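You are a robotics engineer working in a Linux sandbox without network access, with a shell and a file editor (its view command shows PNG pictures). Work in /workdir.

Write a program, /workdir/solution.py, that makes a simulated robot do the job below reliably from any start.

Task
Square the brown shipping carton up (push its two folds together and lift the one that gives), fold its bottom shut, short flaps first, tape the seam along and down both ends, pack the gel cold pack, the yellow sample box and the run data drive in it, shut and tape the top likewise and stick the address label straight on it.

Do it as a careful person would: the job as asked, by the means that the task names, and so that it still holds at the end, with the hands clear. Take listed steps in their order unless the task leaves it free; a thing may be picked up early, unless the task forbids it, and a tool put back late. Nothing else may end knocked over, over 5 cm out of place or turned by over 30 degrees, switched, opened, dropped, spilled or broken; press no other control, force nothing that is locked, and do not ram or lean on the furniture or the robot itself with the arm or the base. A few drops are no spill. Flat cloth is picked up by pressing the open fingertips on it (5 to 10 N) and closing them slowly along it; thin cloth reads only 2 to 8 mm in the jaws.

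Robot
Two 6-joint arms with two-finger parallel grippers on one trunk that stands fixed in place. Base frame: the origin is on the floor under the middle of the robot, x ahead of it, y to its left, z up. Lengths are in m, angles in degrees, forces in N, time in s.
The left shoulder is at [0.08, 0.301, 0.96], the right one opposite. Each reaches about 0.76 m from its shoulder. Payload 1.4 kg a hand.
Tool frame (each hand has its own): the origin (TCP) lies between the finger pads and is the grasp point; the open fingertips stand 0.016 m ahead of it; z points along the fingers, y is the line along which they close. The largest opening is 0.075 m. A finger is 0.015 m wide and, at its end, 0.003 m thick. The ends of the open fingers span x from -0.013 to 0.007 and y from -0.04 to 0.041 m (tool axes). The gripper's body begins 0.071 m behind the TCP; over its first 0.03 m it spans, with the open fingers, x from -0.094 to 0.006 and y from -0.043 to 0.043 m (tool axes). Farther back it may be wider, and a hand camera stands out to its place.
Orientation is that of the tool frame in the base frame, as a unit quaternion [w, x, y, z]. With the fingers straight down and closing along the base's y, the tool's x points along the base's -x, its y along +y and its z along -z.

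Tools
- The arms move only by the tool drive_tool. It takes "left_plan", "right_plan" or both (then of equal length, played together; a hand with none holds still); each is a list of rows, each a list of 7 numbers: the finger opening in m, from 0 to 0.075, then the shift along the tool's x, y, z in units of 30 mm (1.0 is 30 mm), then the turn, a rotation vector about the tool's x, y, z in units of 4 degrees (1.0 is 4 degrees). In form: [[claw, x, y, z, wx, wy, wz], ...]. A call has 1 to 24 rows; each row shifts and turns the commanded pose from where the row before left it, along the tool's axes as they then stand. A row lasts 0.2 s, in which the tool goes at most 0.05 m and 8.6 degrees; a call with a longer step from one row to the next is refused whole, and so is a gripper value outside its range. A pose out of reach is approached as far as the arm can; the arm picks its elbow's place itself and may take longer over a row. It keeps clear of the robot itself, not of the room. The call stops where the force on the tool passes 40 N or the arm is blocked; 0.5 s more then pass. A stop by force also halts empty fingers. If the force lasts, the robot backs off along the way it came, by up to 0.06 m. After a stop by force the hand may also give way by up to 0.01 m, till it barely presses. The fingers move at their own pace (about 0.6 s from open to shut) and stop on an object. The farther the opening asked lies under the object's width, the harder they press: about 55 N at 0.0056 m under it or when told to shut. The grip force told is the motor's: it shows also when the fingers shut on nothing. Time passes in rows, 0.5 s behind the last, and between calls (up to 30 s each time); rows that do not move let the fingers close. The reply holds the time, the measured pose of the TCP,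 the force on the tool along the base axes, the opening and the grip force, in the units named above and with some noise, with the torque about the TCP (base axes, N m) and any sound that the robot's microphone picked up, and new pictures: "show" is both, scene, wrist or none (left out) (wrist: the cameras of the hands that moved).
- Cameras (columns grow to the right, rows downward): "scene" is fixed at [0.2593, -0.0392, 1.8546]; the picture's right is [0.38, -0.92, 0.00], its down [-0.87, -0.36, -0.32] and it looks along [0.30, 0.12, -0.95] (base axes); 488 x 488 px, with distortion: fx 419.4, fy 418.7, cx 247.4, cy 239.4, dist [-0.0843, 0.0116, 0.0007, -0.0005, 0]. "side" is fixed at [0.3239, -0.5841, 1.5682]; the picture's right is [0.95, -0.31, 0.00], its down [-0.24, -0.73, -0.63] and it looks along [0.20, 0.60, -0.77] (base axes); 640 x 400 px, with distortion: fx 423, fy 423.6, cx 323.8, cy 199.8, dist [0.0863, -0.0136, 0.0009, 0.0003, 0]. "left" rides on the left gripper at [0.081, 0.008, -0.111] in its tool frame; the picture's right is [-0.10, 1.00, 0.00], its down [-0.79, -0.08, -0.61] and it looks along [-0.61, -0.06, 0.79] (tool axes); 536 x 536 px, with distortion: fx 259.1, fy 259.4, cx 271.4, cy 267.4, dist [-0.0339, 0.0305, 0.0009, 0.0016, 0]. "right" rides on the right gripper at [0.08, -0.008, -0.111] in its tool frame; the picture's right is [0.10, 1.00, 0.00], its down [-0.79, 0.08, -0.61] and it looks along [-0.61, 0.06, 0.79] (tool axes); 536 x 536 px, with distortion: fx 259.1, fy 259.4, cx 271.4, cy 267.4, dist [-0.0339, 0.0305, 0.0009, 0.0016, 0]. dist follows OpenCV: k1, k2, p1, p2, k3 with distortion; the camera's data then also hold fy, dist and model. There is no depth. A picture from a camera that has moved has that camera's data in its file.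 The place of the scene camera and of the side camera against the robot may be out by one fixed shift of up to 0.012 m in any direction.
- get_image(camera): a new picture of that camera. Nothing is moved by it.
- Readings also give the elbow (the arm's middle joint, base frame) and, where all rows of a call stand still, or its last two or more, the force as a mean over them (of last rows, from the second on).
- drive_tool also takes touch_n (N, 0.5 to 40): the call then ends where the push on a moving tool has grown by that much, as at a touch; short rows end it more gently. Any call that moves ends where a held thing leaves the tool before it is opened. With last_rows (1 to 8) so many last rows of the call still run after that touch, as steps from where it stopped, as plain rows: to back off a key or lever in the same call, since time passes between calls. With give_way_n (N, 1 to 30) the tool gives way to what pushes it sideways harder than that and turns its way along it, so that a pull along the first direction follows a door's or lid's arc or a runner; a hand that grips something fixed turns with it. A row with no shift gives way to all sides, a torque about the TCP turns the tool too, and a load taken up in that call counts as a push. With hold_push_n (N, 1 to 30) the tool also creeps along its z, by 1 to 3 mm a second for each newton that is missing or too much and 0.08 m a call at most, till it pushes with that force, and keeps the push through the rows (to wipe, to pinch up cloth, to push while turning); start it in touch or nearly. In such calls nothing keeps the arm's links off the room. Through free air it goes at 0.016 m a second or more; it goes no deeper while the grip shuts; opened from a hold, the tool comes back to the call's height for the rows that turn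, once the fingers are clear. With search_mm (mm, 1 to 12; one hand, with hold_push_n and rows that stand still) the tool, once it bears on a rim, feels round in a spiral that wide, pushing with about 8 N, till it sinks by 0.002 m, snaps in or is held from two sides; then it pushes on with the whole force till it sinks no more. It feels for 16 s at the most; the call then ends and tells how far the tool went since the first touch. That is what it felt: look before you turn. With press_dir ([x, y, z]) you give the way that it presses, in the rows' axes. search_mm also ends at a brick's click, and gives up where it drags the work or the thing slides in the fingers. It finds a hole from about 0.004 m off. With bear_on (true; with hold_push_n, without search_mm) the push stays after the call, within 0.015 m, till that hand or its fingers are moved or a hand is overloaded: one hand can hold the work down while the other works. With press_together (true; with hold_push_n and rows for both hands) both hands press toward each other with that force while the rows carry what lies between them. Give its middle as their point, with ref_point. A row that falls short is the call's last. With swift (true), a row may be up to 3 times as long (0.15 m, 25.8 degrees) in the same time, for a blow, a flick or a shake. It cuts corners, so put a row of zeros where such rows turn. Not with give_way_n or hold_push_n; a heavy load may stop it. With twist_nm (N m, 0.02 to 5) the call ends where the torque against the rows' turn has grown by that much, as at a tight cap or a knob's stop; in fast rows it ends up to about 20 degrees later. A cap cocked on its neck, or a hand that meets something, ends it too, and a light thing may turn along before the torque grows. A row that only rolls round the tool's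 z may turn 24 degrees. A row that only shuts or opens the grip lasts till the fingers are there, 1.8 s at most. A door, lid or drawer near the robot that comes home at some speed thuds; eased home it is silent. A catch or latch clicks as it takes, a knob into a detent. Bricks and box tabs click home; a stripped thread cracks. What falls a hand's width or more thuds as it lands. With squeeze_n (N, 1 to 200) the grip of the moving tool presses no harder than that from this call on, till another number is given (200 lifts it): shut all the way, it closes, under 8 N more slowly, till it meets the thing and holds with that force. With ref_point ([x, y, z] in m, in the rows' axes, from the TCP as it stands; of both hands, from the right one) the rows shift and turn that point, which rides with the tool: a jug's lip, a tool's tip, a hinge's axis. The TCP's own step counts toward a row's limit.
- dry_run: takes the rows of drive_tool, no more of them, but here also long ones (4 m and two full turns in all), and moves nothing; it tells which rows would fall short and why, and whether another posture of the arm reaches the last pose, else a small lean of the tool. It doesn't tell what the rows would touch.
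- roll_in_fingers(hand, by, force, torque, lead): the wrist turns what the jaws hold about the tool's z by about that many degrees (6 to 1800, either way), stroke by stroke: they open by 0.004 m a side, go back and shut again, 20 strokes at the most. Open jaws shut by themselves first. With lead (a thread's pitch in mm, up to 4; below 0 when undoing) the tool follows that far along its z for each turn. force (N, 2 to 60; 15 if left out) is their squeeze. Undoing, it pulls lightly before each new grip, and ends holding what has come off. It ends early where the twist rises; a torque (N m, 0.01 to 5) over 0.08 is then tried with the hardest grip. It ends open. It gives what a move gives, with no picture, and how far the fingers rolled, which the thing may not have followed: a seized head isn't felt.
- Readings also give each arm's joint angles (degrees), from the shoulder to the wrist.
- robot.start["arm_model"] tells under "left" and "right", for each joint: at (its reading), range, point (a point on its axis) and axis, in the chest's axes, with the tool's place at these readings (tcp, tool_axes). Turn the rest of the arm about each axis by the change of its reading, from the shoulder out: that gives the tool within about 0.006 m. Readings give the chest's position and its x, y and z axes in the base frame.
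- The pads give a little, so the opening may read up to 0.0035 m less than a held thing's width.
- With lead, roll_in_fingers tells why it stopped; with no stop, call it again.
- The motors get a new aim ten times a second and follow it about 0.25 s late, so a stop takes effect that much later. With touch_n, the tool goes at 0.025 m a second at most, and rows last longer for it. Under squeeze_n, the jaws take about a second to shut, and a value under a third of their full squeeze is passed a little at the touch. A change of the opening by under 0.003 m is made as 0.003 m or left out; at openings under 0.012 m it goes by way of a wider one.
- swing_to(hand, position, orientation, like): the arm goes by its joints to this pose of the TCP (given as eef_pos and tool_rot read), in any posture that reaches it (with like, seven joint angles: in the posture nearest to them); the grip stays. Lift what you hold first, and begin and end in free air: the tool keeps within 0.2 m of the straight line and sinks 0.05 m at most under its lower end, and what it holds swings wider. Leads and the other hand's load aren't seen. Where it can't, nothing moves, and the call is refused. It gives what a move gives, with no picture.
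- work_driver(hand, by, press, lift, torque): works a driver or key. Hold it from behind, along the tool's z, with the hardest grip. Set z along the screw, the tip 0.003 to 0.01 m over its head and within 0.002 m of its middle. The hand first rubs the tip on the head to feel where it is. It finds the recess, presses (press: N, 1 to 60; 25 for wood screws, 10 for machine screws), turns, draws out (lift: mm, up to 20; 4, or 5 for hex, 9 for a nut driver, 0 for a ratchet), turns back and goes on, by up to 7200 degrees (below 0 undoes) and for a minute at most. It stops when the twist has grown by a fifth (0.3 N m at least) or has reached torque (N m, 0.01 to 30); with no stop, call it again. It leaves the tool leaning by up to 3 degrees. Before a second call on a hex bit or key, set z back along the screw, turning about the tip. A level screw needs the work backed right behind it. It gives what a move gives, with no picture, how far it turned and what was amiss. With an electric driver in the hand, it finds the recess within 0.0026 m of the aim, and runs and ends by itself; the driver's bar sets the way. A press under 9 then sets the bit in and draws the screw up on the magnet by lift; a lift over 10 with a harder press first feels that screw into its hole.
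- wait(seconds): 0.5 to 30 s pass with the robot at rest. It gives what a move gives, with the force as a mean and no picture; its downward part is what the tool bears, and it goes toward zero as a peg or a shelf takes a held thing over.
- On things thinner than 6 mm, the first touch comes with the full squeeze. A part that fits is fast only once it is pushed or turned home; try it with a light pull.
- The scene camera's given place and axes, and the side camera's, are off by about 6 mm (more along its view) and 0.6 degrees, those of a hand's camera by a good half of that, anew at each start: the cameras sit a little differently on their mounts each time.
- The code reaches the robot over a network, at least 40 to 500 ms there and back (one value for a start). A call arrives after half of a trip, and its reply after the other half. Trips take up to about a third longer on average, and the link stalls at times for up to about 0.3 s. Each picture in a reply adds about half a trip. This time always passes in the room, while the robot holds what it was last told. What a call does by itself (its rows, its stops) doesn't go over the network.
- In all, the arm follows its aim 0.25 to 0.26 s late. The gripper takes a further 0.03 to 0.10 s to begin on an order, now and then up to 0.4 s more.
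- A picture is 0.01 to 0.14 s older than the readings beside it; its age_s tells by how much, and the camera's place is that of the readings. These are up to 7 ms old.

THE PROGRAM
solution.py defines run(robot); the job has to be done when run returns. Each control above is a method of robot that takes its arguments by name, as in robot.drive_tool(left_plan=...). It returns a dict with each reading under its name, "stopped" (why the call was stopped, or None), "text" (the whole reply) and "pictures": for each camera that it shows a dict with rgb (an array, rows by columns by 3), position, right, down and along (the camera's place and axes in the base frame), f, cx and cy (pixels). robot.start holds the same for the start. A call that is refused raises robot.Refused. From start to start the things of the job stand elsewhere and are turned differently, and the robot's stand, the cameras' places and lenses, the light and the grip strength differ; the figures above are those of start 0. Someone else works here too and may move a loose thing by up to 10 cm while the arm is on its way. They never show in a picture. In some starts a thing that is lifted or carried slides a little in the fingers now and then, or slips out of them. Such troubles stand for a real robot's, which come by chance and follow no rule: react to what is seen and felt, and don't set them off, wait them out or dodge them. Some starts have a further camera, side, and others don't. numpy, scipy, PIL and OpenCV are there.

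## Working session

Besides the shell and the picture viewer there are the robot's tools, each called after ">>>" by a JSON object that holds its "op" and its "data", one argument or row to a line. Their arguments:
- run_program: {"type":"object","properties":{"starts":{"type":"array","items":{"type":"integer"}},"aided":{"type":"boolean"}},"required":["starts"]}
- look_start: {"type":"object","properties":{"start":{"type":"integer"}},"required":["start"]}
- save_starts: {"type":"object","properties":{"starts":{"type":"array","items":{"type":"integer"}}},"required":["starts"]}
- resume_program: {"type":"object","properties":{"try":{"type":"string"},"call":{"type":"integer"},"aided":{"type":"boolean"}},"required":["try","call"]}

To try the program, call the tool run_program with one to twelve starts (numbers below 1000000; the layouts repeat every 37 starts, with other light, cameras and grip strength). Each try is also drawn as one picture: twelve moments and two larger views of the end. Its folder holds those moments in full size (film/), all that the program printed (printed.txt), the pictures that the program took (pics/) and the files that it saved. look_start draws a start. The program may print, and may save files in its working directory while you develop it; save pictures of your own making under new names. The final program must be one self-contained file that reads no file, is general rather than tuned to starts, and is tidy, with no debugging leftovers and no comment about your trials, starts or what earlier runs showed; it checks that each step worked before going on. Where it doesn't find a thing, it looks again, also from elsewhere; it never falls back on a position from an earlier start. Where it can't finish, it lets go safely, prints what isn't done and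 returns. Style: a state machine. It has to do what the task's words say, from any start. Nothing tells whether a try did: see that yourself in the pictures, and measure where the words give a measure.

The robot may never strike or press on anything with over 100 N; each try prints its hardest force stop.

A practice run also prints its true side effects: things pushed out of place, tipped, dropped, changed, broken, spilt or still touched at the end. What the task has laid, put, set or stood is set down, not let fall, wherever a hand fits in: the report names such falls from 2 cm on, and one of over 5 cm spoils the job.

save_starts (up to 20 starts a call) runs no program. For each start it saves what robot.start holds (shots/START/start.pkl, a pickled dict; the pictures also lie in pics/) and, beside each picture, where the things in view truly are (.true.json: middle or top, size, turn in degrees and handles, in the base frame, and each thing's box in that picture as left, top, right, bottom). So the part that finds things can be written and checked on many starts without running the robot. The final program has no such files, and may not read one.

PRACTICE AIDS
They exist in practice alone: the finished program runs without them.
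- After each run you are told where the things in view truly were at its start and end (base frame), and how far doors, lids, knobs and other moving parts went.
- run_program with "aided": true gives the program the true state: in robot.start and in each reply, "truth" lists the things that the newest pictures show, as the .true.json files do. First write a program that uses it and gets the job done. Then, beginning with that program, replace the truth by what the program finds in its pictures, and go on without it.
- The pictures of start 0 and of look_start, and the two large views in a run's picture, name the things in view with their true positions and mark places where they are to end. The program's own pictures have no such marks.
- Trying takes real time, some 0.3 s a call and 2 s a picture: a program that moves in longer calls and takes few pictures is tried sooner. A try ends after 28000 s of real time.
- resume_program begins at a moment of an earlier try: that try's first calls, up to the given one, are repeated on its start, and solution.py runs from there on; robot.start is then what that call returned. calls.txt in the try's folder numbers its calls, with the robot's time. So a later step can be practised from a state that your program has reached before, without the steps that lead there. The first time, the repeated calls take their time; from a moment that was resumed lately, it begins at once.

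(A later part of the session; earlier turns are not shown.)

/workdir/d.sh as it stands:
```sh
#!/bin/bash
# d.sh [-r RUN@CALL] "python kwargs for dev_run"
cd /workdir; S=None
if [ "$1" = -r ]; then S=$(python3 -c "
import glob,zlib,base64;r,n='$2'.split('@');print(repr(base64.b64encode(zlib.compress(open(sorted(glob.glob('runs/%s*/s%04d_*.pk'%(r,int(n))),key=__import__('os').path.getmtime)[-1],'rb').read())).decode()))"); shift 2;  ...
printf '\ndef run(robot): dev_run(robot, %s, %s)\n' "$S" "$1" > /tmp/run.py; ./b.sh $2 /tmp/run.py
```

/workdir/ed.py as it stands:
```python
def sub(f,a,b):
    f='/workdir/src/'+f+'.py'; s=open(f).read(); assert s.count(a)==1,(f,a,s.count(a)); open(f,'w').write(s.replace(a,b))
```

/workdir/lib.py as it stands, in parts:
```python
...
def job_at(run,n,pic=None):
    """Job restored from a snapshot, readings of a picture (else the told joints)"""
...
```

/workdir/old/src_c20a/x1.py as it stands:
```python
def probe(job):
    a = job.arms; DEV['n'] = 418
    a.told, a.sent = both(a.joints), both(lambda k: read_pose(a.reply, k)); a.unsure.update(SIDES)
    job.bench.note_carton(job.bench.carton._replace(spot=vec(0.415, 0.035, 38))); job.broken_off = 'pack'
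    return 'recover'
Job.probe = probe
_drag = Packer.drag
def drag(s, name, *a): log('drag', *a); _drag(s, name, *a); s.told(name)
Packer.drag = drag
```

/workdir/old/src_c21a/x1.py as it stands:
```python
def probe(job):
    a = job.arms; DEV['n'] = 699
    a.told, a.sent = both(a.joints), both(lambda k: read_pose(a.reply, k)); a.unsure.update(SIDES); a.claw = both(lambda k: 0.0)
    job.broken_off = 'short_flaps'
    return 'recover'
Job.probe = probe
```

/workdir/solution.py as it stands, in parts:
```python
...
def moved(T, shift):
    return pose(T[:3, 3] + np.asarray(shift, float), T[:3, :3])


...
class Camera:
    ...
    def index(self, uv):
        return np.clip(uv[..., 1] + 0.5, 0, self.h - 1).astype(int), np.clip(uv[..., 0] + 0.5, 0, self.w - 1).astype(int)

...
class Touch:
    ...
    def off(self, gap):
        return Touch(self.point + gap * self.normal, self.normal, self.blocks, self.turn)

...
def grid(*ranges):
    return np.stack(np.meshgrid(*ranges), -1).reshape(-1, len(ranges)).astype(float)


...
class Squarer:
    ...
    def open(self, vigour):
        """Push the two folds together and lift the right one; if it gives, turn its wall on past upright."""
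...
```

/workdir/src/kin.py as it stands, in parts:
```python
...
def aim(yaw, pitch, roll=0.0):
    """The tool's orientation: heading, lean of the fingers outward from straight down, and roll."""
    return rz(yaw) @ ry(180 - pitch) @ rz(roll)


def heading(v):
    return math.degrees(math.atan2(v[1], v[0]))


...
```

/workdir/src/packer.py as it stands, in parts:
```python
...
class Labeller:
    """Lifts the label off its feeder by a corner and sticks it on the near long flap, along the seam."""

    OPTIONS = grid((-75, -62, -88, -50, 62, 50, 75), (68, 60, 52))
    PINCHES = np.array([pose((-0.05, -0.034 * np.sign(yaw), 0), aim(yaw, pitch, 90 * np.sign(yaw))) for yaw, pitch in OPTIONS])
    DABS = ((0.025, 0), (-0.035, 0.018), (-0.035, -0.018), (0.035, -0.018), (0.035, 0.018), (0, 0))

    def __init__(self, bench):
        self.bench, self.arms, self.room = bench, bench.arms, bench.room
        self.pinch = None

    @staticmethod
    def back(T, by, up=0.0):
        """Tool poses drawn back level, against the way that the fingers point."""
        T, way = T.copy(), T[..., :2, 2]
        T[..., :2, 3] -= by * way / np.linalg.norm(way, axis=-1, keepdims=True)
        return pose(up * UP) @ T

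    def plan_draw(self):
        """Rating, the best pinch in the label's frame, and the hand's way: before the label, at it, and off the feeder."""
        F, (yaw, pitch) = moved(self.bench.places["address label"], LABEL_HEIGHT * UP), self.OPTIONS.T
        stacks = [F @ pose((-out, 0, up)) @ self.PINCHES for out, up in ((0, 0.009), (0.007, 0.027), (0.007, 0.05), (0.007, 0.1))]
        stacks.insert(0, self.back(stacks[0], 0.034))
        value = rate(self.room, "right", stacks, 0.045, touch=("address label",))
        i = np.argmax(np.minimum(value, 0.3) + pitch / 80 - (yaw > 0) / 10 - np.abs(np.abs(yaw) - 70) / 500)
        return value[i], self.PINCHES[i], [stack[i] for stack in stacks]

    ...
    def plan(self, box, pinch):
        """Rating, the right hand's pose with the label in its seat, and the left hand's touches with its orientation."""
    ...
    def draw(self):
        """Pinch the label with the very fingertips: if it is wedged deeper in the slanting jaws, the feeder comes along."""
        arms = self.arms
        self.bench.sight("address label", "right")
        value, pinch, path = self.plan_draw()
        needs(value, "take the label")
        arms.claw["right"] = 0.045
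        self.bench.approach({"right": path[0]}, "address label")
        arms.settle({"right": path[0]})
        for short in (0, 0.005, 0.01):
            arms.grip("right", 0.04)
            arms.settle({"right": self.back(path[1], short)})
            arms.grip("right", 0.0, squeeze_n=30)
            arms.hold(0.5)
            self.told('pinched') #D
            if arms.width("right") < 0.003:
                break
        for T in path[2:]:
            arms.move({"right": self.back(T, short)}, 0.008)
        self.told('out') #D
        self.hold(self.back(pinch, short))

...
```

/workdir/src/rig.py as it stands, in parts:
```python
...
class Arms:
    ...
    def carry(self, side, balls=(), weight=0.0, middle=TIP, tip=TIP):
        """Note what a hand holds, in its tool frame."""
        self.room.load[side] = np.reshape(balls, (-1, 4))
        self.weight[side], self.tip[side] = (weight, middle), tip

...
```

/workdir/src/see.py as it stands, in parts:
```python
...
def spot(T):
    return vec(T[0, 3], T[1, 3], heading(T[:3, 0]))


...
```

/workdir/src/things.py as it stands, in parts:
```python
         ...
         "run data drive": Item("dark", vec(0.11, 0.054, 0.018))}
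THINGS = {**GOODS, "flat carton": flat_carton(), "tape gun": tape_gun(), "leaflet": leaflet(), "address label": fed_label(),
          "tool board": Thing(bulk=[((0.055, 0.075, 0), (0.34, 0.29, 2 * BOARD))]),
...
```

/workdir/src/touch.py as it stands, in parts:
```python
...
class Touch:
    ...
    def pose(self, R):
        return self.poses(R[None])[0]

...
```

View /workdir/v/a.png

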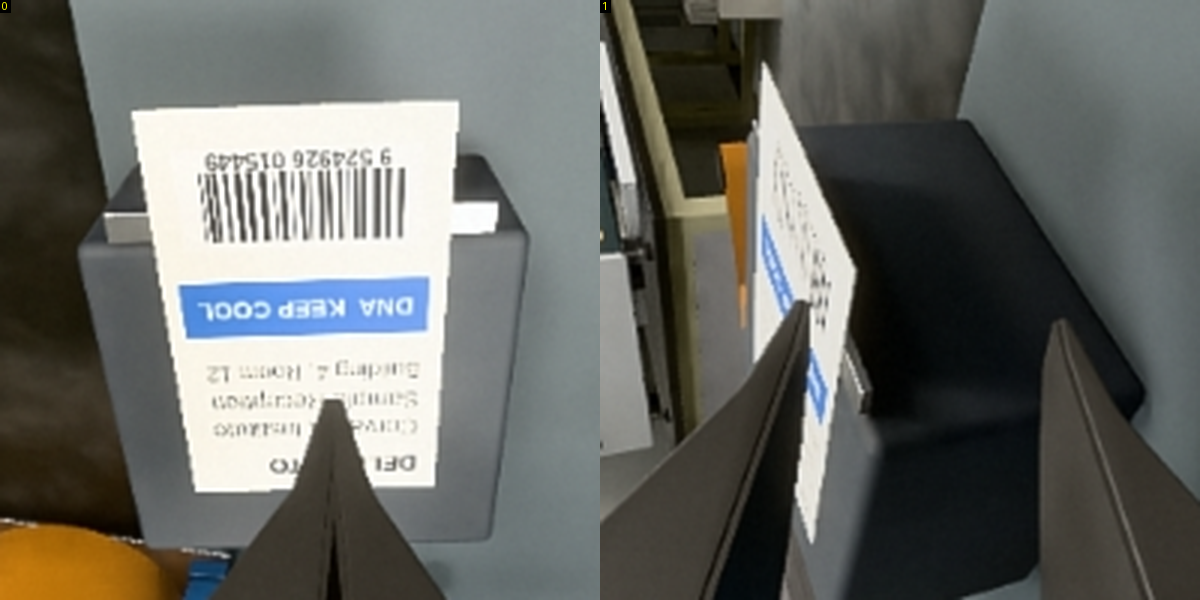

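```bash
cd /workdir && grep -n "def job_at" -A12 lib.py | cut -c1-200; grep -n "def fed_label" -A10 src/things.py | cut -c1-200; cat > /tmp/t.py <<'EOF'
from lib import *
import glob
seen=set()
for f in sorted(glob.glob('runs/*/s*_lay_label.pk'),reverse=True):
    run=f.split('/')[1]; st=int(run.split('start')[1]); n=int(f.split('/')[2][1:5])
    if st%37 in seen or int(run[:3])<81: continue
    try: job=job_at(run,n)
    except Exception as e: print(run,'ERR',repr(e)[:80]); continue
    seen.add(st%37); L=job.labeller; job.arms.carry('right'); o=[]
    for fx,y in ((lambda a:-0.047,0.028),(lambda a:-0.044-abs(a)/5000,0.033)):
        Labeller.PINCHES=np.array([pose((fx(a),-y*np.sign(a),0),aim(a,p,90*np.sign(a))) for a,p in L.OPTIONS])
        v,p,_=L.plan_draw(); o+=[round(float(v),2),round(heading(p[:3,2])),round(float(np.degrees(np.arcsin(-p[2,2])))),round(float(L.plan(job.bench.carton,p)[0]),2),'|']
    print(st%37,run,spot(job.bench.places['address label']).round(2),*o)
EOF
timeout 500 ./p /tmp/t.py
```

```text
75:def job_at(run,n,pic=None):
76-    """Job restored from a snapshot, readings of a picture (else the told joints)"""
77-    class R: start=start(0)
78-    job=Job(R); d,f,_=pickle.load(open(sorted(glob.glob(f'/workdir/runs/{run}*/s{n:04d}_*.pk'),key=os.path.getmtime)[-1],'rb')); FAULTS.update(f)
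79-    P=dict(job=job,bench=job.bench,arms=job.arms,room=job.bench.room,eyes=job.bench.eyes,**{k:v for k,v in vars(job).items() if k in('gun','packer','labeller','taper')})
80-    for m,o in P.items():
81-        for k,v in d.get(m,{}).items(): setattr(o,k,globals()[v[1]](*v[2]) if isinstance(v,tuple) and len(v)==3 and isinstance(v[0],str) else v)
82-    a=job.arms; a.reply=pk(run,pic)['r'] if pic else {**a.reply,**{k+'_joint angles':np.insert(a.told[k],2,0) for k in SIDES},**{k+'_grip_width':a.claw[k] for k in SIDES}}
83-    return job
84-import re
85-def sees(run):
86-    """(last picture id, carton, share, truth text) of the last fit for each look"""
87-    o={}
93:def fed_label():
94-    """The label on its feeder."""
95-    bulk = [((0.026, 0, 0.042), (0.12, 0.12, 0.078)), ((0, 0, LABEL_HEIGHT), (0.114, 0.076, 0.002))]
96-    return address_label(LABEL_HEIGHT, "shiny blue", "dull", 0.6)._replace(bulk=bulk)
97-
98-
99-def laid_label(sign):
100-    """The label on the shut carton, known only by the side that lies off the glossy tape."""
101-    label = address_label(0.105, "blue", "card", 0.45)
102-    return label._replace(marks=[(colour, points[sign * points[:, 1] > -0.012]) for colour, points in label.marks])
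103-
32 118_start291 [ 0.28 -0.37 -6.76] 0.48 75 38 0.71 | 0.39 75 38 0.57 |
28 118_start287 [ 0.39 -0.46  9.47] 0.66 -75 22 0.82 | 0.28 -75 22 0.75 |
22 118_start281 [ 0.4  -0.3   5.22] 0.31 -62 22 0.7 | 0.41 -62 22 0.65 |
34 101_start256 [ 0.41 -0.41 -6.42] 0.66 -75 22 0.67 | 0.45 -75 22 0.59 |
26 101_start248 [ 0.47 -0.44  0.27] 0.66 -75 22 0.85 | 1.0 -75 22 0.76 |
25 101_start247 [ 0.47 -0.5   1.16] 0.66 -75 22 0.86 | 1.0 -75 22 0.74 |
21 101_start243 [  0.41  -0.39 -11.13] 0.61 -75 22 0.74 | 0.51 -62 22 0.79 |
20 101_start242 [ 0.47 -0.42 -1.17] 0.66 -75 22 0.95 | 1.0 -75 22 0.83 |
16 101_start238 [ 0.44 -0.52 -8.27] 0.66 -75 22 0.81 | 1.0 -75 22 0.81 |
14 101_start236 [ 0.41 -0.33  7.51] 0.66 -75 22 0.64 | 1.0 -75 22 0.53 |
8 101_start230 [ 0.36 -0.44 -4.7 ] 0.66 -75 22 0.6 | 0.59 -75 22 0.56 |
5 101_start227 [ 0.46 -0.38 -1.76] 0.66 -75 22 0.69 | 1.0 -75 22 0.6 |
0 101_start222 [ 0.56 -0.35 -0.94] 0.66 -75 22 1.0 | 1.0 -75 22 1.0 |
33 095_start218 [ 0.32 -0.45  0.56] 0.28 -88 30 0.8 | 0.54 50 38 -3.8 |
29 095_start214 [ 0.33 -0.55 -1.75] 0.35 -88 22 0.6 | 0.45 -88 30 0.14 |
27 095_start212 [ 0.4  -0.43 -4.44] 0.66 -75 22 0.72 | 1.0 -75 22 0.66 |
19 095_start204 [ 0.38 -0.42  2.59] 0.66 -75 22 0.88 | 0.46 -75 22 0.76 |
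18 095_start203 [ 0.4  -0.38  2.19] 0.66 -75 22 0.91 | 1.0 -75 22 0.81 |
10 095_start195 [ 0.5  -0.5   2.28] 0.66 -75 22 0.86 | 1.0 -75 22 0.83 |
36 091_start184 [ 0.47 -0.36  6.45] 0.66 -75 22 0.97 | 1.0 -75 22 0.88 |
35 091_start183 [ 0.36 -0.44 -6.65] 0.66 -75 22 0.74 | 0.89 -75 22 0.72 |
31 091_start179 [ 0.37 -0.42 -1.28] 0.66 -75 22 0.8 | 0.31 -75 22 0.81 |
30 091_start178 [ 0.36 -0.41 -4.56] 0.66 -75 22 0.84 | 0.53 -75 22 0.72 |
24 091_start172 [ 0.35 -0.47 -4.4 ] 0.53 -75 22 0.56 | 0.66 -88 22 0.41 |
7 091_start155 [ 0.39 -0.42  2.16] 0.66 -75 22 0.79 | 1.0 -75 22 0.77 |
17 087_start165 [ 0.38 -0.42  0.75] 0.66 -75 22 0.81 | 1.0 -75 22 0.73 |
15 087_start163 [ 0.5  -0.46  3.28] 0.66 -75 22 0.84 | 1.0 -75 22 0.71 |
13 087_start161 [ 0.37 -0.49 -1.78] 0.66 -75 22 0.78 | 0.83 -75 22 0.64 |
6 087_start154 [ 0.54 -0.46 10.67] 0.66 -75 22 0.92 | 1.0 -75 22 0.83 |
2 087_start150 [ 0.44 -0.39  0.48] 0.66 -75 22 0.86 | 1.0 -75 22 0.77 |
11 081_start85 [ 0.41 -0.57 -5.4 ] 0.66 -75 22 0.83 | 1.0 -75 22 0.82 |
1 081_start38 [ 0.5  -0.4   6.45] 0.66 -75 22 0.8 | 1.0 -75 22 0.75 |
23 081_start134 [ 0.33 -0.47 -4.64] 0.35 -88 22 0.45 | 0.5 -88 30 0.73 |
```

```bash
cd /workdir && PYTHONPATH=. python3 - <<'EOF'
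from ed import sub
import re
s=open('src/packer.py').read()
a=s.index("    OPTIONS = grid((-75, -62, -88"); b=s.index("    DABS = ")
s=s[:a]+'''    # The fingers' heading and pitch, and the gap that they leave to the feeder's lip.
    OPTIONS = grid((-75, -62, -88, -50, 62, 50, 75), (68, 60, 52), (0.009, 0.004, -0.002))
    PINCHES = np.array([pose((-0.035 - abs(yaw) / 5000 - gap, -0.033 * np.sign(yaw), 0), aim(yaw, pitch, 90 * np.sign(yaw)))
                        for yaw, pitch, gap in OPTIONS])
'''+s[b:]
open('src/packer.py','w').write(s)
sub('packer', "F, (yaw, pitch) = moved(", "F, (yaw, pitch, gap) = moved(")
sub('packer', '''        stacks = [F @ pose((-out, 0, up)) @ self.PINCHES for out, up in ((0, 0.009), (0.007, 0.027), (0.007, 0.05), (0.007, 0.1))]
        stacks.insert(0, self.back(stacks[0], 0.034))
''', '''        stacks = [self.back(F @ self.PINCHES, *shift) for shift in ((0.03, 0.011), (0, 0.011), (0, 0.05), (0, 0.1))]
''')
sub('packer', "- np.abs(np.abs(yaw) - 70) / 500)", "- np.abs(np.abs(yaw) - 65) / 500 + 7 * gap)")
sub('packer', '''"""Pinch the label with the very fingertips: if it is wedged deeper in the slanting jaws, the feeder comes along."""''',
 '''"""Pinch the label and lift it off. Jaws that don't shut have caught the feeder's lip too, and try again further out."""''')
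EOF
cat > /tmp/t.py <<'EOF'
from lib import *
import glob
seen=set()
for f in sorted(glob.glob('runs/*/s*_lay_label.pk'),reverse=True):
    run=f.split('/')[1]; st=int(run.split('start')[1]); n=int(f.split('/')[2][1:5])
    if st%37 in seen or int(run[:3])<81: continue
    job=job_at(run,n)
    seen.add(st%37); L=job.labeller; job.arms.carry('right'); o=[]
    v,p,_=L.plan_draw(); h=heading(p[:3,2]); o+=[round(float(v),2),round(h),round(float(np.degrees(np.arcsin(-p[2,2])))),'gap',round(1000*(-p[0,3]-0.035-abs(h)/5000)),round(float(L.plan(job.bench.carton,p)[0]),2),'|']
    print(st%37,spot(job.bench.places['address label']).round(2),*o)
EOF
timeout 500 ./p /tmp/t.py; ./d.sh "first='probe', again=1" src/x1.py && python3 -c "import ast;ast.parse(open('solution.py').read())"
```

```text
32 [ 0.28 -0.37 -6.76] 0.74 62 38 gap 9 0.51 |
28 [ 0.39 -0.46  9.47] 0.4 -75 22 gap 9 0.75 |
22 [ 0.4  -0.3   5.22] 0.52 -62 22 gap 9 0.65 |
34 [ 0.41 -0.41 -6.42] 1.0 -62 22 gap 9 0.77 |
26 [ 0.47 -0.44  0.27] 1.0 -62 22 gap 9 -0.17 |
25 [ 0.47 -0.5   1.16] 1.0 -62 22 gap 9 -0.4 |
21 [  0.41  -0.39 -11.13] 0.67 -62 22 gap 9 0.79 |
20 [ 0.47 -0.42 -1.17] 1.0 -62 22 gap 9 -0.27 |
16 [ 0.44 -0.52 -8.27] 1.0 -62 22 gap 9 -0.3 |
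14 [ 0.41 -0.33  7.51] 0.86 -62 22 gap 9 -0.77 |
8 [ 0.36 -0.44 -4.7 ] 0.65 -75 22 gap 9 0.56 |
5 [ 0.46 -0.38 -1.76] 1.0 -62 22 gap 9 -0.3 |
0 [ 0.56 -0.35 -0.94] 1.0 -62 22 gap 9 0.7 |
33 [ 0.32 -0.45  0.56] 0.32 -88 30 gap -2 0.71 |
29 [ 0.33 -0.55 -1.75] 0.29 -88 22 gap 4 0.49 |
27 [ 0.4  -0.43 -4.44] 1.0 -62 22 gap 9 0.8 |
19 [ 0.38 -0.42  2.59] 0.55 -75 22 gap 9 0.76 |
18 [ 0.4  -0.38  2.19] 0.67 -62 22 gap 9 -0.16 |
10 [ 0.5  -0.5   2.28] 1.0 -62 22 gap 9 -0.08 |
36 [ 0.47 -0.36  6.45] 1.0 -62 22 gap 9 -0.09 |
35 [ 0.36 -0.44 -6.65] 0.94 -75 22 gap 9 0.72 |
31 [ 0.37 -0.42 -1.28] 0.39 -75 22 gap 9 0.81 |
30 [ 0.36 -0.41 -4.56] 0.6 -75 22 gap 9 0.72 |
24 [ 0.35 -0.47 -4.4 ] 0.69 -88 22 gap 9 0.41 |
7 [ 0.39 -0.42  2.16] 0.33 -62 22 gap 9 -0.15 |
17 [ 0.38 -0.42  0.75] 1.0 -75 22 gap 9 0.73 |
15 [ 0.5  -0.46  3.28] 1.0 -62 22 gap 9 -0.52 |
13 [ 0.37 -0.49 -1.78] 0.9 -75 22 gap 9 0.64 |
6 [ 0.54 -0.46 10.67] 1.0 -62 22 gap 9 -0.24 |
2 [ 0.44 -0.39  0.48] 1.0 -62 22 gap 9 -0.11 |
11 [ 0.41 -0.57 -5.4 ] 1.0 -62 22 gap 9 -0.38 |
1 [ 0.5  -0.4   6.45] 1.0 -62 22 gap 9 -0.19 |
23 [ 0.33 -0.47 -4.64] 0.37 -88 22 gap 4 0.45 |
```

```bash
cd /workdir && PYTHONPATH=. python3 -c "
from ed import sub
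sub('packer','np.abs(yaw) - 65) / 500','np.abs(yaw) - 70) / 500')" && timeout 500 ./p /tmp/t.py | awk '{printf "%s ", $0} NR%2==0{print ""}'; ./d.sh "first='probe', again=1" src/x1.py && python3 -c "import ast;ast.parse(open('solution.py').read())"
```

```text
32 [ 0.28 -0.37 -6.76] 0.42 75 38 gap 9 0.57 | 28 [ 0.39 -0.46  9.47] 0.4 -75 22 gap 9 0.75 | 
22 [ 0.4  -0.3   5.22] 0.52 -62 22 gap 9 0.65 | 34 [ 0.41 -0.41 -6.42] 0.68 -75 22 gap 9 0.59 | 
26 [ 0.47 -0.44  0.27] 1.0 -75 22 gap 9 0.76 | 25 [ 0.47 -0.5   1.16] 1.0 -75 22 gap 9 0.74 | 
21 [  0.41  -0.39 -11.13] 0.67 -62 22 gap 9 0.79 | 20 [ 0.47 -0.42 -1.17] 1.0 -75 22 gap 9 0.83 | 
16 [ 0.44 -0.52 -8.27] 1.0 -75 22 gap 9 0.81 | 14 [ 0.41 -0.33  7.51] 1.0 -75 22 gap 9 0.53 | 
8 [ 0.36 -0.44 -4.7 ] 0.65 -75 22 gap 9 0.56 | 5 [ 0.46 -0.38 -1.76] 1.0 -75 22 gap 9 0.6 | 
0 [ 0.56 -0.35 -0.94] 1.0 -75 22 gap 9 1.0 | 33 [ 0.32 -0.45  0.56] 0.32 -88 30 gap -2 0.71 | 
29 [ 0.33 -0.55 -1.75] 0.29 -88 22 gap 4 0.49 | 27 [ 0.4  -0.43 -4.44] 1.0 -75 22 gap 9 0.66 | 
19 [ 0.38 -0.42  2.59] 0.55 -75 22 gap 9 0.76 | 18 [ 0.4  -0.38  2.19] 1.0 -75 22 gap 9 0.81 | 
10 [ 0.5  -0.5   2.28] 1.0 -75 22 gap 9 0.83 | 36 [ 0.47 -0.36  6.45] 1.0 -75 22 gap 9 0.88 | 
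35 [ 0.36 -0.44 -6.65] 0.94 -75 22 gap 9 0.72 | 31 [ 0.37 -0.42 -1.28] 0.39 -75 22 gap 9 0.81 | 
30 [ 0.36 -0.41 -4.56] 0.6 -75 22 gap 9 0.72 | 24 [ 0.35 -0.47 -4.4 ] 0.69 -88 22 gap 9 0.41 | 
7 [ 0.39 -0.42  2.16] 1.0 -75 22 gap 9 0.77 | 17 [ 0.38 -0.42  0.75] 1.0 -75 22 gap 9 0.73 | 
15 [ 0.5  -0.46  3.28] 1.0 -75 22 gap 9 0.71 | 13 [ 0.37 -0.49 -1.78] 0.9 -75 22 gap 9 0.64 | 
6 [ 0.54 -0.46 10.67] 1.0 -75 22 gap 9 0.83 | 2 [ 0.44 -0.39  0.48] 1.0 -75 22 gap 9 0.77 | 
11 [ 0.41 -0.57 -5.4 ] 1.0 -75 22 gap 9 0.82 | 1 [ 0.5  -0.4   6.45] 1.0 -75 22 gap 9 0.75 | 
23 [ 0.33 -0.47 -4.64] 0.37 -88 22 gap 4 0.45 | 
```

>>> {"op": "run_program", "data": {
  "starts": [310,256,306,313,236,307],
  "aided": true
}}

```text
start 310: the program ran to its end; ended at 139 s after 71 calls; force stops 0; side effects: parcel label feed is still touched; parcel label is still touched; picture: runs/134_start310/film.png
truly, at the start (base frame, m): brown shipping carton middle [0.39, 0.223, 0.742], turned -66.0 degrees; gel cold pack middle [0.412, 0.591, 0.757], turned 136.0 degrees; brown shipping carton inside top [0.349, 0.205, 0.828], turned -66.0 degrees; yellow sample box middle [0.341, 0.533, 0.765], turned 132.0 degrees; run data drive middle [0.27, 0.474, 0.754], turned 129.0 degrees; address label middle [0.406, -0.328, 0.821], turned -83.0 degrees; brown shipping carton back bottom flap middle [0.373, 0.029, 0.752], turned to 0.0 degrees (shut 90.0, open 0.0); brown shipping carton right bottom flap middle [0.391, -0.001, 0.745], turned to -0.0 degrees (shut 90.0, open 0.0); brown shipping carton front bottom flap middle [0.304, 0.185, 0.742], turned to 0.0 degrees (shut 90.0, open 0.0); brown shipping carton left bottom flap middle [0.293, 0.218, 0.749], turned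 to 0.0 degrees (shut 90.0, open 0.0); outgoing goods board middle [0.341, 0.533, 0.742], turned 129.0 degrees; brown shipping carton left wall middle [0.376, 0.255, 0.749], turned to 2.0 degrees (shut 90.0, open 0.0); brown shipping carton back wall middle [0.459, 0.068, 0.752], turned to 178.0 degrees (shut 90.0, open 0.0); brown shipping carton left top flap middle [0.458, 0.291, 0.749], turned to 0.0 degrees (shut 90.0, open 0.0); brown shipping carton front top flap middle [0.476, 0.261, 0.742], turned to 0.0 degrees (shut 90.0, open 0.0); blue tape gun middle [0.43, -0.17, 0.774], turned 17.0 degrees
truly, at the end (base frame, m): brown shipping carton middle [0.39, 0.223, 0.742], turned -66.0 degrees; gel cold pack middle [0.412, 0.591, 0.757], turned 136.0 degrees; brown shipping carton inside top [0.349, 0.205, 0.828], turned -66.0 degrees; yellow sample box middle [0.341, 0.533, 0.765], turned 132.0 degrees; run data drive middle [0.27, 0.474, 0.754], turned 129.0 degrees; address label middle [0.447, -0.339, 0.82], turned -82.0 degrees; label feeder middle [0.432, -0.325, 0.782], turned -82.0 degrees; packing tool board middle [0.451, -0.247, 0.742], turned -83.0 degrees; blue tape gun middle [0.43, -0.17, 0.774], turned 17.0 degrees; outgoing goods board middle [0.341, 0.533, 0.742], turned 129.0 degrees; brown shipping carton right bottom flap middle [0.391, -0.001, 0.745], turned to -0.0 degrees (shut 90.0, open 0.0); brown shipping carton back bottom flap middle [0.373, 0.029, 0.752], turned to 0.0 degrees (shut 90.0, open 0.0); brown shipping carton left wall middle [0.376, 0.255, 0.749], turned to 2.0 degrees (shut 90.0, open 0.0); brown shipping carton left bottom flap middle [0.293, 0.218, 0.749], turned to 0.0 degrees (shut 90.0, open 0.0); brown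 shipping carton left top flap middle [0.458, 0.291, 0.749], turned to 0.0 degrees (shut 90.0, open 0.0); brown shipping carton back wall middle [0.459, 0.068, 0.752], turned to 178.0 degrees (shut 90.0, open 0.0)
truly, parts that move: brown shipping carton back bottom flap turns from 90 (shut) to 0 (open) degrees: 0 at the start, 0 to 0 on the way, 0 at the end; brown shipping carton right bottom flap turns from 90 (shut) to 0 (open) degrees: -0 at the start, -0 to -0 on the way, -0 at the end; brown shipping carton front bottom flap turns from 90 (shut) to 0 (open) degrees: 0 at the start, 0 to 0 on the way, 0 at the end; brown shipping carton left bottom flap turns from 90 (shut) to 0 (open) degrees: 0 at the start, 0 to 0 on the way, 0 at the end; brown shipping carton left wall turns from 90 (shut) to 0 (open) degrees: 2 at the start, 2 to 2 on the way, 2 at the end; brown shipping carton back wall turns from 90 (shut) to 0 (open) degrees: 178 at the start, 178 to 178 on the way, 178 at the end; brown shipping carton left top flap turns from 90 (shut) to 0 (open) degrees: 0 at the start, 0 to 0 on the way, 0 at the end; brown shipping carton front top flap turns from 90 (shut) to 0 (open) degrees: 0 at the start, 0 to 0 on the way, 0 at the end

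start 256: the program ran to its end; ended at 113 s after 66 calls; force stops 0; side effects: parcel label feed is still touched; parcel label is still touched; picture: runs/134_start256/film.png
truly, at the start (base frame, m): brown shipping carton middle [0.406, 0.135, 0.742], turned -85.0 degrees; gel cold pack middle [0.516, 0.445, 0.757], turned 84.0 degrees; brown shipping carton inside top [0.361, 0.131, 0.828], turned -85.0 degrees; yellow sample box middle [0.427, 0.466, 0.765], turned 80.0 degrees; run data drive middle [0.337, 0.487, 0.754], turned 76.0 degrees; address label middle [0.407, -0.405, 0.821], turned -96.0 degrees; brown shipping carton back bottom flap middle [0.326, -0.042, 0.752], turned to 0.0 degrees (shut 90.0, open 0.0); brown shipping carton front bottom flap middle [0.312, 0.127, 0.742], turned to 0.0 degrees (shut 90.0, open 0.0); brown shipping carton back wall middle [0.419, -0.035, 0.752], turned to 178.0 degrees (shut 90.0, open 0.0); brown shipping carton left bottom flap middle [0.313, 0.162, 0.749], turned to 0.0 degrees (shut 90.0, open 0.0); brown shipping carton left wall middle [0.403, 0.17, 0.749], turned to 2.0 degrees (shut 90.0, open 0.0); brown shipping carton back top flap middle [0.513, -0.027, 0.752], turned to 0.0 degrees (shut 90.0, open 0.0); brown shipping carton right top flap middle [0.512, -0.063, 0.745], turned to -0.0 degrees (shut 90.0, open 0.0); outgoing goods board middle [0.427, 0.466, 0.742], turned 77.0 degrees; brown shipping carton front top flap middle [0.499, 0.142, 0.742], turned to 0.0 degrees (shut 90.0, open 0.0); brown shipping carton left top flap middle [0.493, 0.177, 0.749], turned to 0.0 degrees (shut 90.0, open 0.0)
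truly, at the end (base frame, m): brown shipping carton middle [0.406, 0.135, 0.742], turned -85.0 degrees; gel cold pack middle [0.516, 0.445, 0.757], turned 84.0 degrees; brown shipping carton inside top [0.361, 0.131, 0.828], turned -85.0 degrees; yellow sample box middle [0.427, 0.466, 0.765], turned 80.0 degrees; run data drive middle [0.337, 0.487, 0.754], turned 76.0 degrees; address label middle [0.445, -0.422, 0.82], turned -95.0 degrees; label feeder middle [0.433, -0.408, 0.782], turned -96.0 degrees; packing tool board middle [0.47, -0.336, 0.742], turned -96.0 degrees; blue tape gun middle [0.466, -0.256, 0.774], turned 4.0 degrees; outgoing goods board middle [0.427, 0.466, 0.742], turned 77.0 degrees; brown shipping carton right top flap middle [0.512, -0.063, 0.745], turned to -0.0 degrees (shut 90.0, open 0.0); brown shipping carton back bottom flap middle [0.326, -0.042, 0.752], turned to 0.0 degrees (shut 90.0, open 0.0); brown shipping carton back wall middle [0.419, -0.035, 0.752], turned to 178.0 degrees (shut 90.0, open 0.0); brown shipping carton back top flap middle [0.513, -0.027, 0.752], turned to 0.0 degrees (shut 90.0, open 0.0); brown shipping carton left bottom flap middle [0.313, 0.162, 0.749], turned to 0.0 degrees (shut 90.0, open 0.0); brown shipping carton left wall middle [0.403, 0.17, 0.749], turned to 2.0 degrees (shut 90.0, open 0.0)
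truly, parts that move: brown shipping carton back bottom flap turns from 90 (shut) to 0 (open) degrees: 0 at the start, 0 to 0 on the way, 0 at the end; brown shipping carton front bottom flap turns from 90 (shut) to 0 (open) degrees: 0 at the start, 0 to 0 on the way, 0 at the end; brown shipping carton back wall turns from 90 (shut) to 0 (open) degrees: 178 at the start, 178 to 178 on the way, 178 at the end; brown shipping carton left bottom flap turns from 90 (shut) to 0 (open) degrees: 0 at the start, 0 to 0 on the way, 0 at the end; brown shipping carton left wall turns from 90 (shut) to 0 (open) degrees: 2 at the start, 2 to 2 on the way, 2 at the end; brown shipping carton back top flap turns from 90 (shut) to 0 (open) degrees: 0 at the start, 0 to 0 on the way, 0 at the end; brown shipping carton right top flap turns from 90 (shut) to 0 (open) degrees: -0 at the start, -0 to -0 on the way, -0 at the end; brown shipping carton front top flap turns from 90 (shut) to 0 (open) degrees: 0 at the start, 0 to 0 on the way, 0 at the end

start 306: the program ran to its end; ended at 142 s after 67 calls; force stops 0; side effects: parcel label feed is still touched; parcel label is still touched; picture: runs/134_start306/film.png
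truly, at the start (base frame, m): brown shipping carton middle [0.51, 0.068, 0.742], turned -92.0 degrees; gel cold pack middle [0.471, 0.462, 0.757], turned 176.0 degrees; brown shipping carton inside top [0.466, 0.069, 0.828], turned -92.0 degrees; yellow sample box middle [0.454, 0.372, 0.765], turned 173.0 degrees; run data drive middle [0.438, 0.281, 0.754], turned 169.0 degrees; address label middle [0.503, -0.495, 0.821], turned -87.0 degrees; brown shipping carton back bottom flap middle [0.412, -0.099, 0.752], turned to 0.0 degrees (shut 90.0, open 0.0); brown shipping carton right bottom flap middle [0.415, -0.134, 0.745], turned to -0.0 degrees (shut 90.0, open 0.0); brown shipping carton front bottom flap middle [0.417, 0.071, 0.742], turned to 0.0 degrees (shut 90.0, open 0.0); brown shipping carton left bottom flap middle [0.421, 0.106, 0.749], turned to 0.0 degrees (shut 90.0, open 0.0); outgoing goods board middle [0.454, 0.372, 0.742], turned 170.0 degrees; brown shipping carton back wall middle [0.506, -0.102, 0.752], turned to 178.0 degrees (shut 90.0, open 0.0); brown shipping carton left wall middle [0.511, 0.103, 0.749], turned to 2.0 degrees (shut 90.0, open 0.0); brown shipping carton back top flap middle [0.599, -0.104, 0.752], turned to 0.0 degrees (shut 90.0, open 0.0); brown shipping carton front top flap middle [0.604, 0.066, 0.742], turned to 0.0 degrees (shut 90.0, open 0.0); brown shipping carton left top flap middle [0.601, 0.101, 0.749], turned to 0.0 degrees (shut 90.0, open 0.0)
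truly, at the end (base frame, m): brown shipping carton middle [0.51, 0.068, 0.742], turned -92.0 degrees; gel cold pack middle [0.471, 0.462, 0.757], turned 176.0 degrees; brown shipping carton inside top [0.466, 0.069, 0.828], turned -92.0 degrees; yellow sample box middle [0.454, 0.372, 0.765], turned 173.0 degrees; run data drive middle [0.438, 0.281, 0.754], turned 169.0 degrees; address label middle [0.542, -0.506, 0.82], turned -87.0 degrees; label feeder middle [0.529, -0.494, 0.782], turned -87.0 degrees; packing tool board middle [0.555, -0.417, 0.742], turned -87.0 degrees; blue tape gun middle [0.541, -0.339, 0.774], turned 13.0 degrees; brown shipping carton right bottom flap middle [0.415, -0.134, 0.745], turned to -0.0 degrees (shut 90.0, open 0.0); outgoing goods board middle [0.454, 0.372, 0.742], turned 170.0 degrees; brown shipping carton back wall middle [0.506, -0.102, 0.752], turned to 178.0 degrees (shut 90.0, open 0.0); brown shipping carton back bottom flap middle [0.412, -0.099, 0.752], turned to 0.0 degrees (shut 90.0, open 0.0); brown shipping carton back top flap middle [0.599, -0.104, 0.752], turned to 0.0 degrees (shut 90.0, open 0.0)
truly, parts that move: brown shipping carton back bottom flap turns from 90 (shut) to 0 (open) degrees: 0 at the start, 0 to 0 on the way, 0 at the end; brown shipping carton right bottom flap turns from 90 (shut) to 0 (open) degrees: -0 at the start, -0 to -0 on the way, -0 at the end; brown shipping carton front bottom flap turns from 90 (shut) to 0 (open) degrees: 0 at the start, 0 to 0 on the way, 0 at the end; brown shipping carton left bottom flap turns from 90 (shut) to 0 (open) degrees: 0 at the start, 0 to 0 on the way, 0 at the end; brown shipping carton back wall turns from 90 (shut) to 0 (open) degrees: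 178 at the start, 178 to 178 on the way, 178 at the end; brown shipping carton left wall turns from 90 (shut) to 0 (open) degrees: 2 at the start, 2 to 2 on the way, 2 at the end; brown shipping carton back top flap turns from 90 (shut) to 0 (open) degrees: 0 at the start, 0 to 0 on the way, 0 at the end; brown shipping carton front top flap turns from 90 (shut) to 0 (open) degrees: 0 at the start, 0 to 0 on the way, 0 at the end

start 313: the program ran to its end; ended at 112 s after 69 calls; force stops 0; side effects: parcel label feed is still touched; parcel label is still touched; picture: runs/134_start313/film.png
truly, at the start (base frame, m): brown shipping carton middle [0.463, 0.097, 0.742], turned -97.0 degrees; gel cold pack middle [0.388, 0.363, 0.757], turned -80.0 degrees; brown shipping carton inside top [0.419, 0.102, 0.828], turned -97.0 degrees; yellow sample box middle [0.479, 0.368, 0.765], turned -84.0 degrees; run data drive middle [0.571, 0.374, 0.754], turned -87.0 degrees; address label middle [0.382, -0.42, 0.821], turned -89.0 degrees; brown shipping carton back bottom flap middle [0.349, -0.06, 0.752], turned to 0.0 degrees (shut 90.0, open 0.0); brown shipping carton right bottom flap middle [0.349, -0.096, 0.745], turned to -0.0 degrees (shut 90.0, open 0.0); brown shipping carton left bottom flap middle [0.378, 0.143, 0.749], turned to 0.0 degrees (shut 90.0, open 0.0); brown shipping carton back wall middle [0.442, -0.072, 0.752], turned to 178.0 degrees (shut 90.0, open 0.0); brown shipping carton front bottom flap middle [0.37, 0.108, 0.742], turned to 0.0 degrees (shut 90.0, open 0.0); outgoing goods board middle [0.479, 0.368, 0.742], turned -87.0 degrees; brown shipping carton left wall middle [0.467, 0.132, 0.749], turned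 to 2.0 degrees (shut 90.0, open 0.0); brown shipping carton back top flap middle [0.535, -0.083, 0.752], turned to 0.0 degrees (shut 90.0, open 0.0); blue tape gun middle [0.424, -0.265, 0.774], turned 11.0 degrees; brown shipping carton left top flap middle [0.557, 0.121, 0.749], turned to 0.0 degrees (shut 90.0, open 0.0)
truly, at the end (base frame, m): brown shipping carton middle [0.463, 0.097, 0.742], turned -97.0 degrees; gel cold pack middle [0.388, 0.363, 0.757], turned -80.0 degrees; brown shipping carton inside top [0.419, 0.102, 0.828], turned -97.0 degrees; yellow sample box middle [0.479, 0.368, 0.765], turned -84.0 degrees; run data drive middle [0.571, 0.374, 0.754], turned -87.0 degrees; address label middle [0.422, -0.433, 0.82], turned -89.0 degrees; label feeder middle [0.408, -0.419, 0.782], turned -89.0 degrees; packing tool board middle [0.436, -0.344, 0.742], turned -89.0 degrees; blue tape gun middle [0.424, -0.265, 0.774], turned 11.0 degrees; brown shipping carton right bottom flap middle [0.349, -0.096, 0.745], turned to -0.0 degrees (shut 90.0, open 0.0); brown shipping carton back wall middle [0.442, -0.072, 0.752], turned to 178.0 degrees (shut 90.0, open 0.0); brown shipping carton back bottom flap middle [0.349, -0.06, 0.752], turned to 0.0 degrees (shut 90.0, open 0.0); brown shipping carton back top flap middle [0.535, -0.083, 0.752], turned to 0.0 degrees (shut 90.0, open 0.0); outgoing goods board middle [0.479, 0.368, 0.742], turned -87.0 degrees; brown shipping carton left bottom flap middle [0.378, 0.143, 0.749], turned to 0.0 degrees (shut 90.0, open 0.0)
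truly, parts that move: brown shipping carton back bottom flap turns from 90 (shut) to 0 (open) degrees: 0 at the start, 0 to 0 on the way, 0 at the end; brown shipping carton right bottom flap turns from 90 (shut) to 0 (open) degrees: -0 at the start, -0 to -0 on the way, -0 at the end; brown shipping carton left bottom flap turns from 90 (shut) to 0 (open) degrees: 0 at the start, 0 to 0 on the way, 0 at the end; brown shipping carton back wall turns from 90 (shut) to 0 (open) degrees: 178 at the start, 178 to 178 on the way, 178 at the end; brown shipping carton front bottom flap turns from 90 (shut) to 0 (open) degrees: 0 at the start, 0 to 0 on the way, 0 at the end; brown shipping carton left wall turns from 90 (shut) to 0 (open) degrees: 2 at the start, 2 to 2 on the way, 2 at the end; brown shipping carton back top flap turns from 90 (shut) to 0 (open) degrees: 0 at the start, 0 to 0 on the way, 0 at the end; brown shipping carton left top flap turns from 90 (shut) to 0 (open) degrees: 0 at the start, 0 to 0 on the way, 0 at the end

start 236: the program ran to its end; ended at 117 s after 67 calls; force stops 0; side effects: parcel label feed is still touched; parcel label is still touched; picture: runs/134_start236/film.png
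truly, at the start (base frame, m): brown shipping carton middle [0.39, 0.223, 0.742], turned -66.0 degrees; gel cold pack middle [0.412, 0.591, 0.757], turned 136.0 degrees; brown shipping carton inside top [0.349, 0.205, 0.828], turned -66.0 degrees; yellow sample box middle [0.341, 0.533, 0.765], turned 132.0 degrees; run data drive middle [0.27, 0.474, 0.754], turned 129.0 degrees; address label middle [0.406, -0.328, 0.821], turned -83.0 degrees; brown shipping carton back bottom flap middle [0.373, 0.029, 0.752], turned to 0.0 degrees (shut 90.0, open 0.0); brown shipping carton front bottom flap middle [0.304, 0.185, 0.742], turned to 0.0 degrees (shut 90.0, open 0.0); brown shipping carton right bottom flap middle [0.391, -0.001, 0.745], turned to -0.0 degrees (shut 90.0, open 0.0); brown shipping carton left bottom flap middle [0.293, 0.218, 0.749], turned to 0.0 degrees (shut 90.0, open 0.0); brown shipping carton back wall middle [0.459, 0.068, 0.752], turned to 178.0 degrees (shut 90.0, open 0.0); brown shipping carton left wall middle [0.376, 0.255, 0.749], turned to 2.0 degrees (shut 90.0, open 0.0); outgoing goods board middle [0.341, 0.533, 0.742], turned 129.0 degrees; brown shipping carton left top flap middle [0.458, 0.291, 0.749], turned to 0.0 degrees (shut 90.0, open 0.0); brown shipping carton front top flap middle [0.476, 0.261, 0.742], turned to 0.0 degrees (shut 90.0, open 0.0); blue tape gun middle [0.43, -0.17, 0.774], turned 17.0 degrees
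truly, at the end (base frame, m): brown shipping carton middle [0.39, 0.223, 0.742], turned -66.0 degrees; gel cold pack middle [0.412, 0.591, 0.757], turned 136.0 degrees; brown shipping carton inside top [0.349, 0.205, 0.828], turned -66.0 degrees; yellow sample box middle [0.341, 0.533, 0.765], turned 132.0 degrees; run data drive middle [0.27, 0.474, 0.754], turned 129.0 degrees; address label middle [0.447, -0.338, 0.82], turned -82.0 degrees; label feeder middle [0.432, -0.325, 0.782], turned -83.0 degrees; packing tool board middle [0.451, -0.247, 0.742], turned -83.0 degrees; blue tape gun middle [0.43, -0.17, 0.774], turned 17.0 degrees; outgoing goods board middle [0.341, 0.533, 0.742], turned 129.0 degrees; brown shipping carton right bottom flap middle [0.391, -0.001, 0.745], turned to -0.0 degrees (shut 90.0, open 0.0); brown shipping carton back bottom flap middle [0.373, 0.029, 0.752], turned to 0.0 degrees (shut 90.0, open 0.0); brown shipping carton right wall middle [0.473, 0.035, 0.745], turned to 2.0 degrees (shut 90.0, open 0.0); brown shipping carton left wall middle [0.376, 0.255, 0.749], turned to 2.0 degrees (shut 90.0, open 0.0); brown shipping carton left bottom flap middle [0.293, 0.218, 0.749], turned to 0.0 degrees (shut 90.0, open 0.0); brown shipping carton left top flap middle [0.458, 0.291, 0.749], turned to 0.0 degrees (shut 90.0, open 0.0)
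truly, parts that move: brown shipping carton back bottom flap turns from 90 (shut) to 0 (open) degrees: 0 at the start, 0 to 0 on the way, 0 at the end; brown shipping carton front bottom flap turns from 90 (shut) to 0 (open) degrees: 0 at the start, 0 to 0 on the way, 0 at the end; brown shipping carton right bottom flap turns from 90 (shut) to 0 (open) degrees: -0 at the start, -0 to -0 on the way, -0 at the end; brown shipping carton left bottom flap turns from 90 (shut) to 0 (open) degrees: 0 at the start, 0 to 0 on the way, 0 at the end; brown shipping carton back wall turns from 90 (shut) to 0 (open) degrees: 178 at the start, 178 to 178 on the way, 178 at the end; brown shipping carton left wall turns from 90 (shut) to 0 (open) degrees: 2 at the start, 2 to 2 on the way, 2 at the end; brown shipping carton left top flap turns from 90 (shut) to 0 (open) degrees: 0 at the start, 0 to 0 on the way, 0 at the end; brown shipping carton front top flap turns from 90 (shut) to 0 (open) degrees: 0 at the start, 0 to 0 on the way, 0 at the end

start 307: the program ran to its end; ended at 106 s after 65 calls; force stops 0; side effects: parcel label is still touched; picture: runs/134_start307/film.png
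truly, at the start (base frame, m): brown shipping carton middle [0.512, -0.052, 0.742], turned -85.0 degrees; gel cold pack middle [0.627, 0.291, 0.757], turned 97.0 degrees; brown shipping carton inside top [0.468, -0.056, 0.828], turned -85.0 degrees; yellow sample box middle [0.535, 0.291, 0.765], turned 93.0 degrees; run data drive middle [0.443, 0.29, 0.754], turned 89.0 degrees; address label middle [0.408, -0.567, 0.821], turned -96.0 degrees; brown shipping carton left bottom flap middle [0.419, -0.026, 0.749], turned to 0.0 degrees (shut 90.0, open 0.0); brown shipping carton back bottom flap middle [0.434, -0.23, 0.752], turned to 0.0 degrees (shut 90.0, open 0.0); brown shipping carton front bottom flap middle [0.419, -0.061, 0.742], turned to 0.0 degrees (shut 90.0, open 0.0); brown shipping carton left wall middle [0.509, -0.017, 0.749], turned to 2.0 degrees (shut 90.0, open 0.0); brown shipping carton right bottom flap middle [0.441, -0.265, 0.745], turned to -0.0 degrees (shut 90.0, open 0.0); outgoing goods board middle [0.535, 0.291, 0.742], turned 90.0 degrees; brown shipping carton back wall middle [0.528, -0.221, 0.752], turned to 178.0 degrees (shut 90.0, open 0.0); brown shipping carton left top flap middle [0.598, -0.009, 0.749], turned to 0.0 degrees (shut 90.0, open 0.0); brown shipping carton front top flap middle [0.605, -0.044, 0.742], turned to 0.0 degrees (shut 90.0, open 0.0); blue tape gun middle [0.467, -0.418, 0.774], turned 4.0 degrees
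truly, at the end (base frame, m): brown shipping carton middle [0.512, -0.052, 0.742], turned -85.0 degrees; gel cold pack middle [0.627, 0.291, 0.757], turned 97.0 degrees; brown shipping carton inside top [0.468, -0.056, 0.828], turned -85.0 degrees; yellow sample box middle [0.535, 0.291, 0.765], turned 93.0 degrees; run data drive middle [0.443, 0.29, 0.754], turned 89.0 degrees; address label middle [0.443, -0.586, 0.82], turned -97.0 degrees; label feeder middle [0.434, -0.57, 0.782], turned -96.0 degrees; packing tool board middle [0.47, -0.498, 0.742], turned -96.0 degrees; blue tape gun middle [0.467, -0.418, 0.774], turned 4.0 degrees; brown shipping carton right bottom flap middle [0.441, -0.265, 0.745], turned to -0.0 degrees (shut 90.0, open 0.0); brown shipping carton back bottom flap middle [0.434, -0.23, 0.752], turned to 0.0 degrees (shut 90.0, open 0.0); brown shipping carton back wall middle [0.528, -0.221, 0.752], turned to 178.0 degrees (shut 90.0, open 0.0); brown shipping carton back top flap middle [0.621, -0.213, 0.752], turned to 0.0 degrees (shut 90.0, open 0.0); outgoing goods board middle [0.535, 0.291, 0.742], turned 90.0 degrees
truly, parts that move: brown shipping carton left bottom flap turns from 90 (shut) to 0 (open) degrees: 0 at the start, 0 to 0 on the way, 0 at the end; brown shipping carton back bottom flap turns from 90 (shut) to 0 (open) degrees: 0 at the start, 0 to 0 on the way, 0 at the end; brown shipping carton front bottom flap turns from 90 (shut) to 0 (open) degrees: 0 at the start, 0 to 0 on the way, 0 at the end; brown shipping carton left wall turns from 90 (shut) to 0 (open) degrees: 2 at the start, 2 to 2 on the way, 2 at the end; brown shipping carton right bottom flap turns from 90 (shut) to 0 (open) degrees: -0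 at the start, -0 to -0 on the way, -0 at the end; brown shipping carton back wall turns from 90 (shut) to 0 (open) degrees: 178 at the start, 178 to 178 on the way, 178 at the end; brown shipping carton left top flap turns from 90 (shut) to 0 (open) degrees: 0 at the start, 0 to 0 on the way, 0 at the end; brown shipping carton front top flap turns from 90 (shut) to 0 (open) degrees: 0 at the start, 0 to 0 on the way, 0 at the end
```

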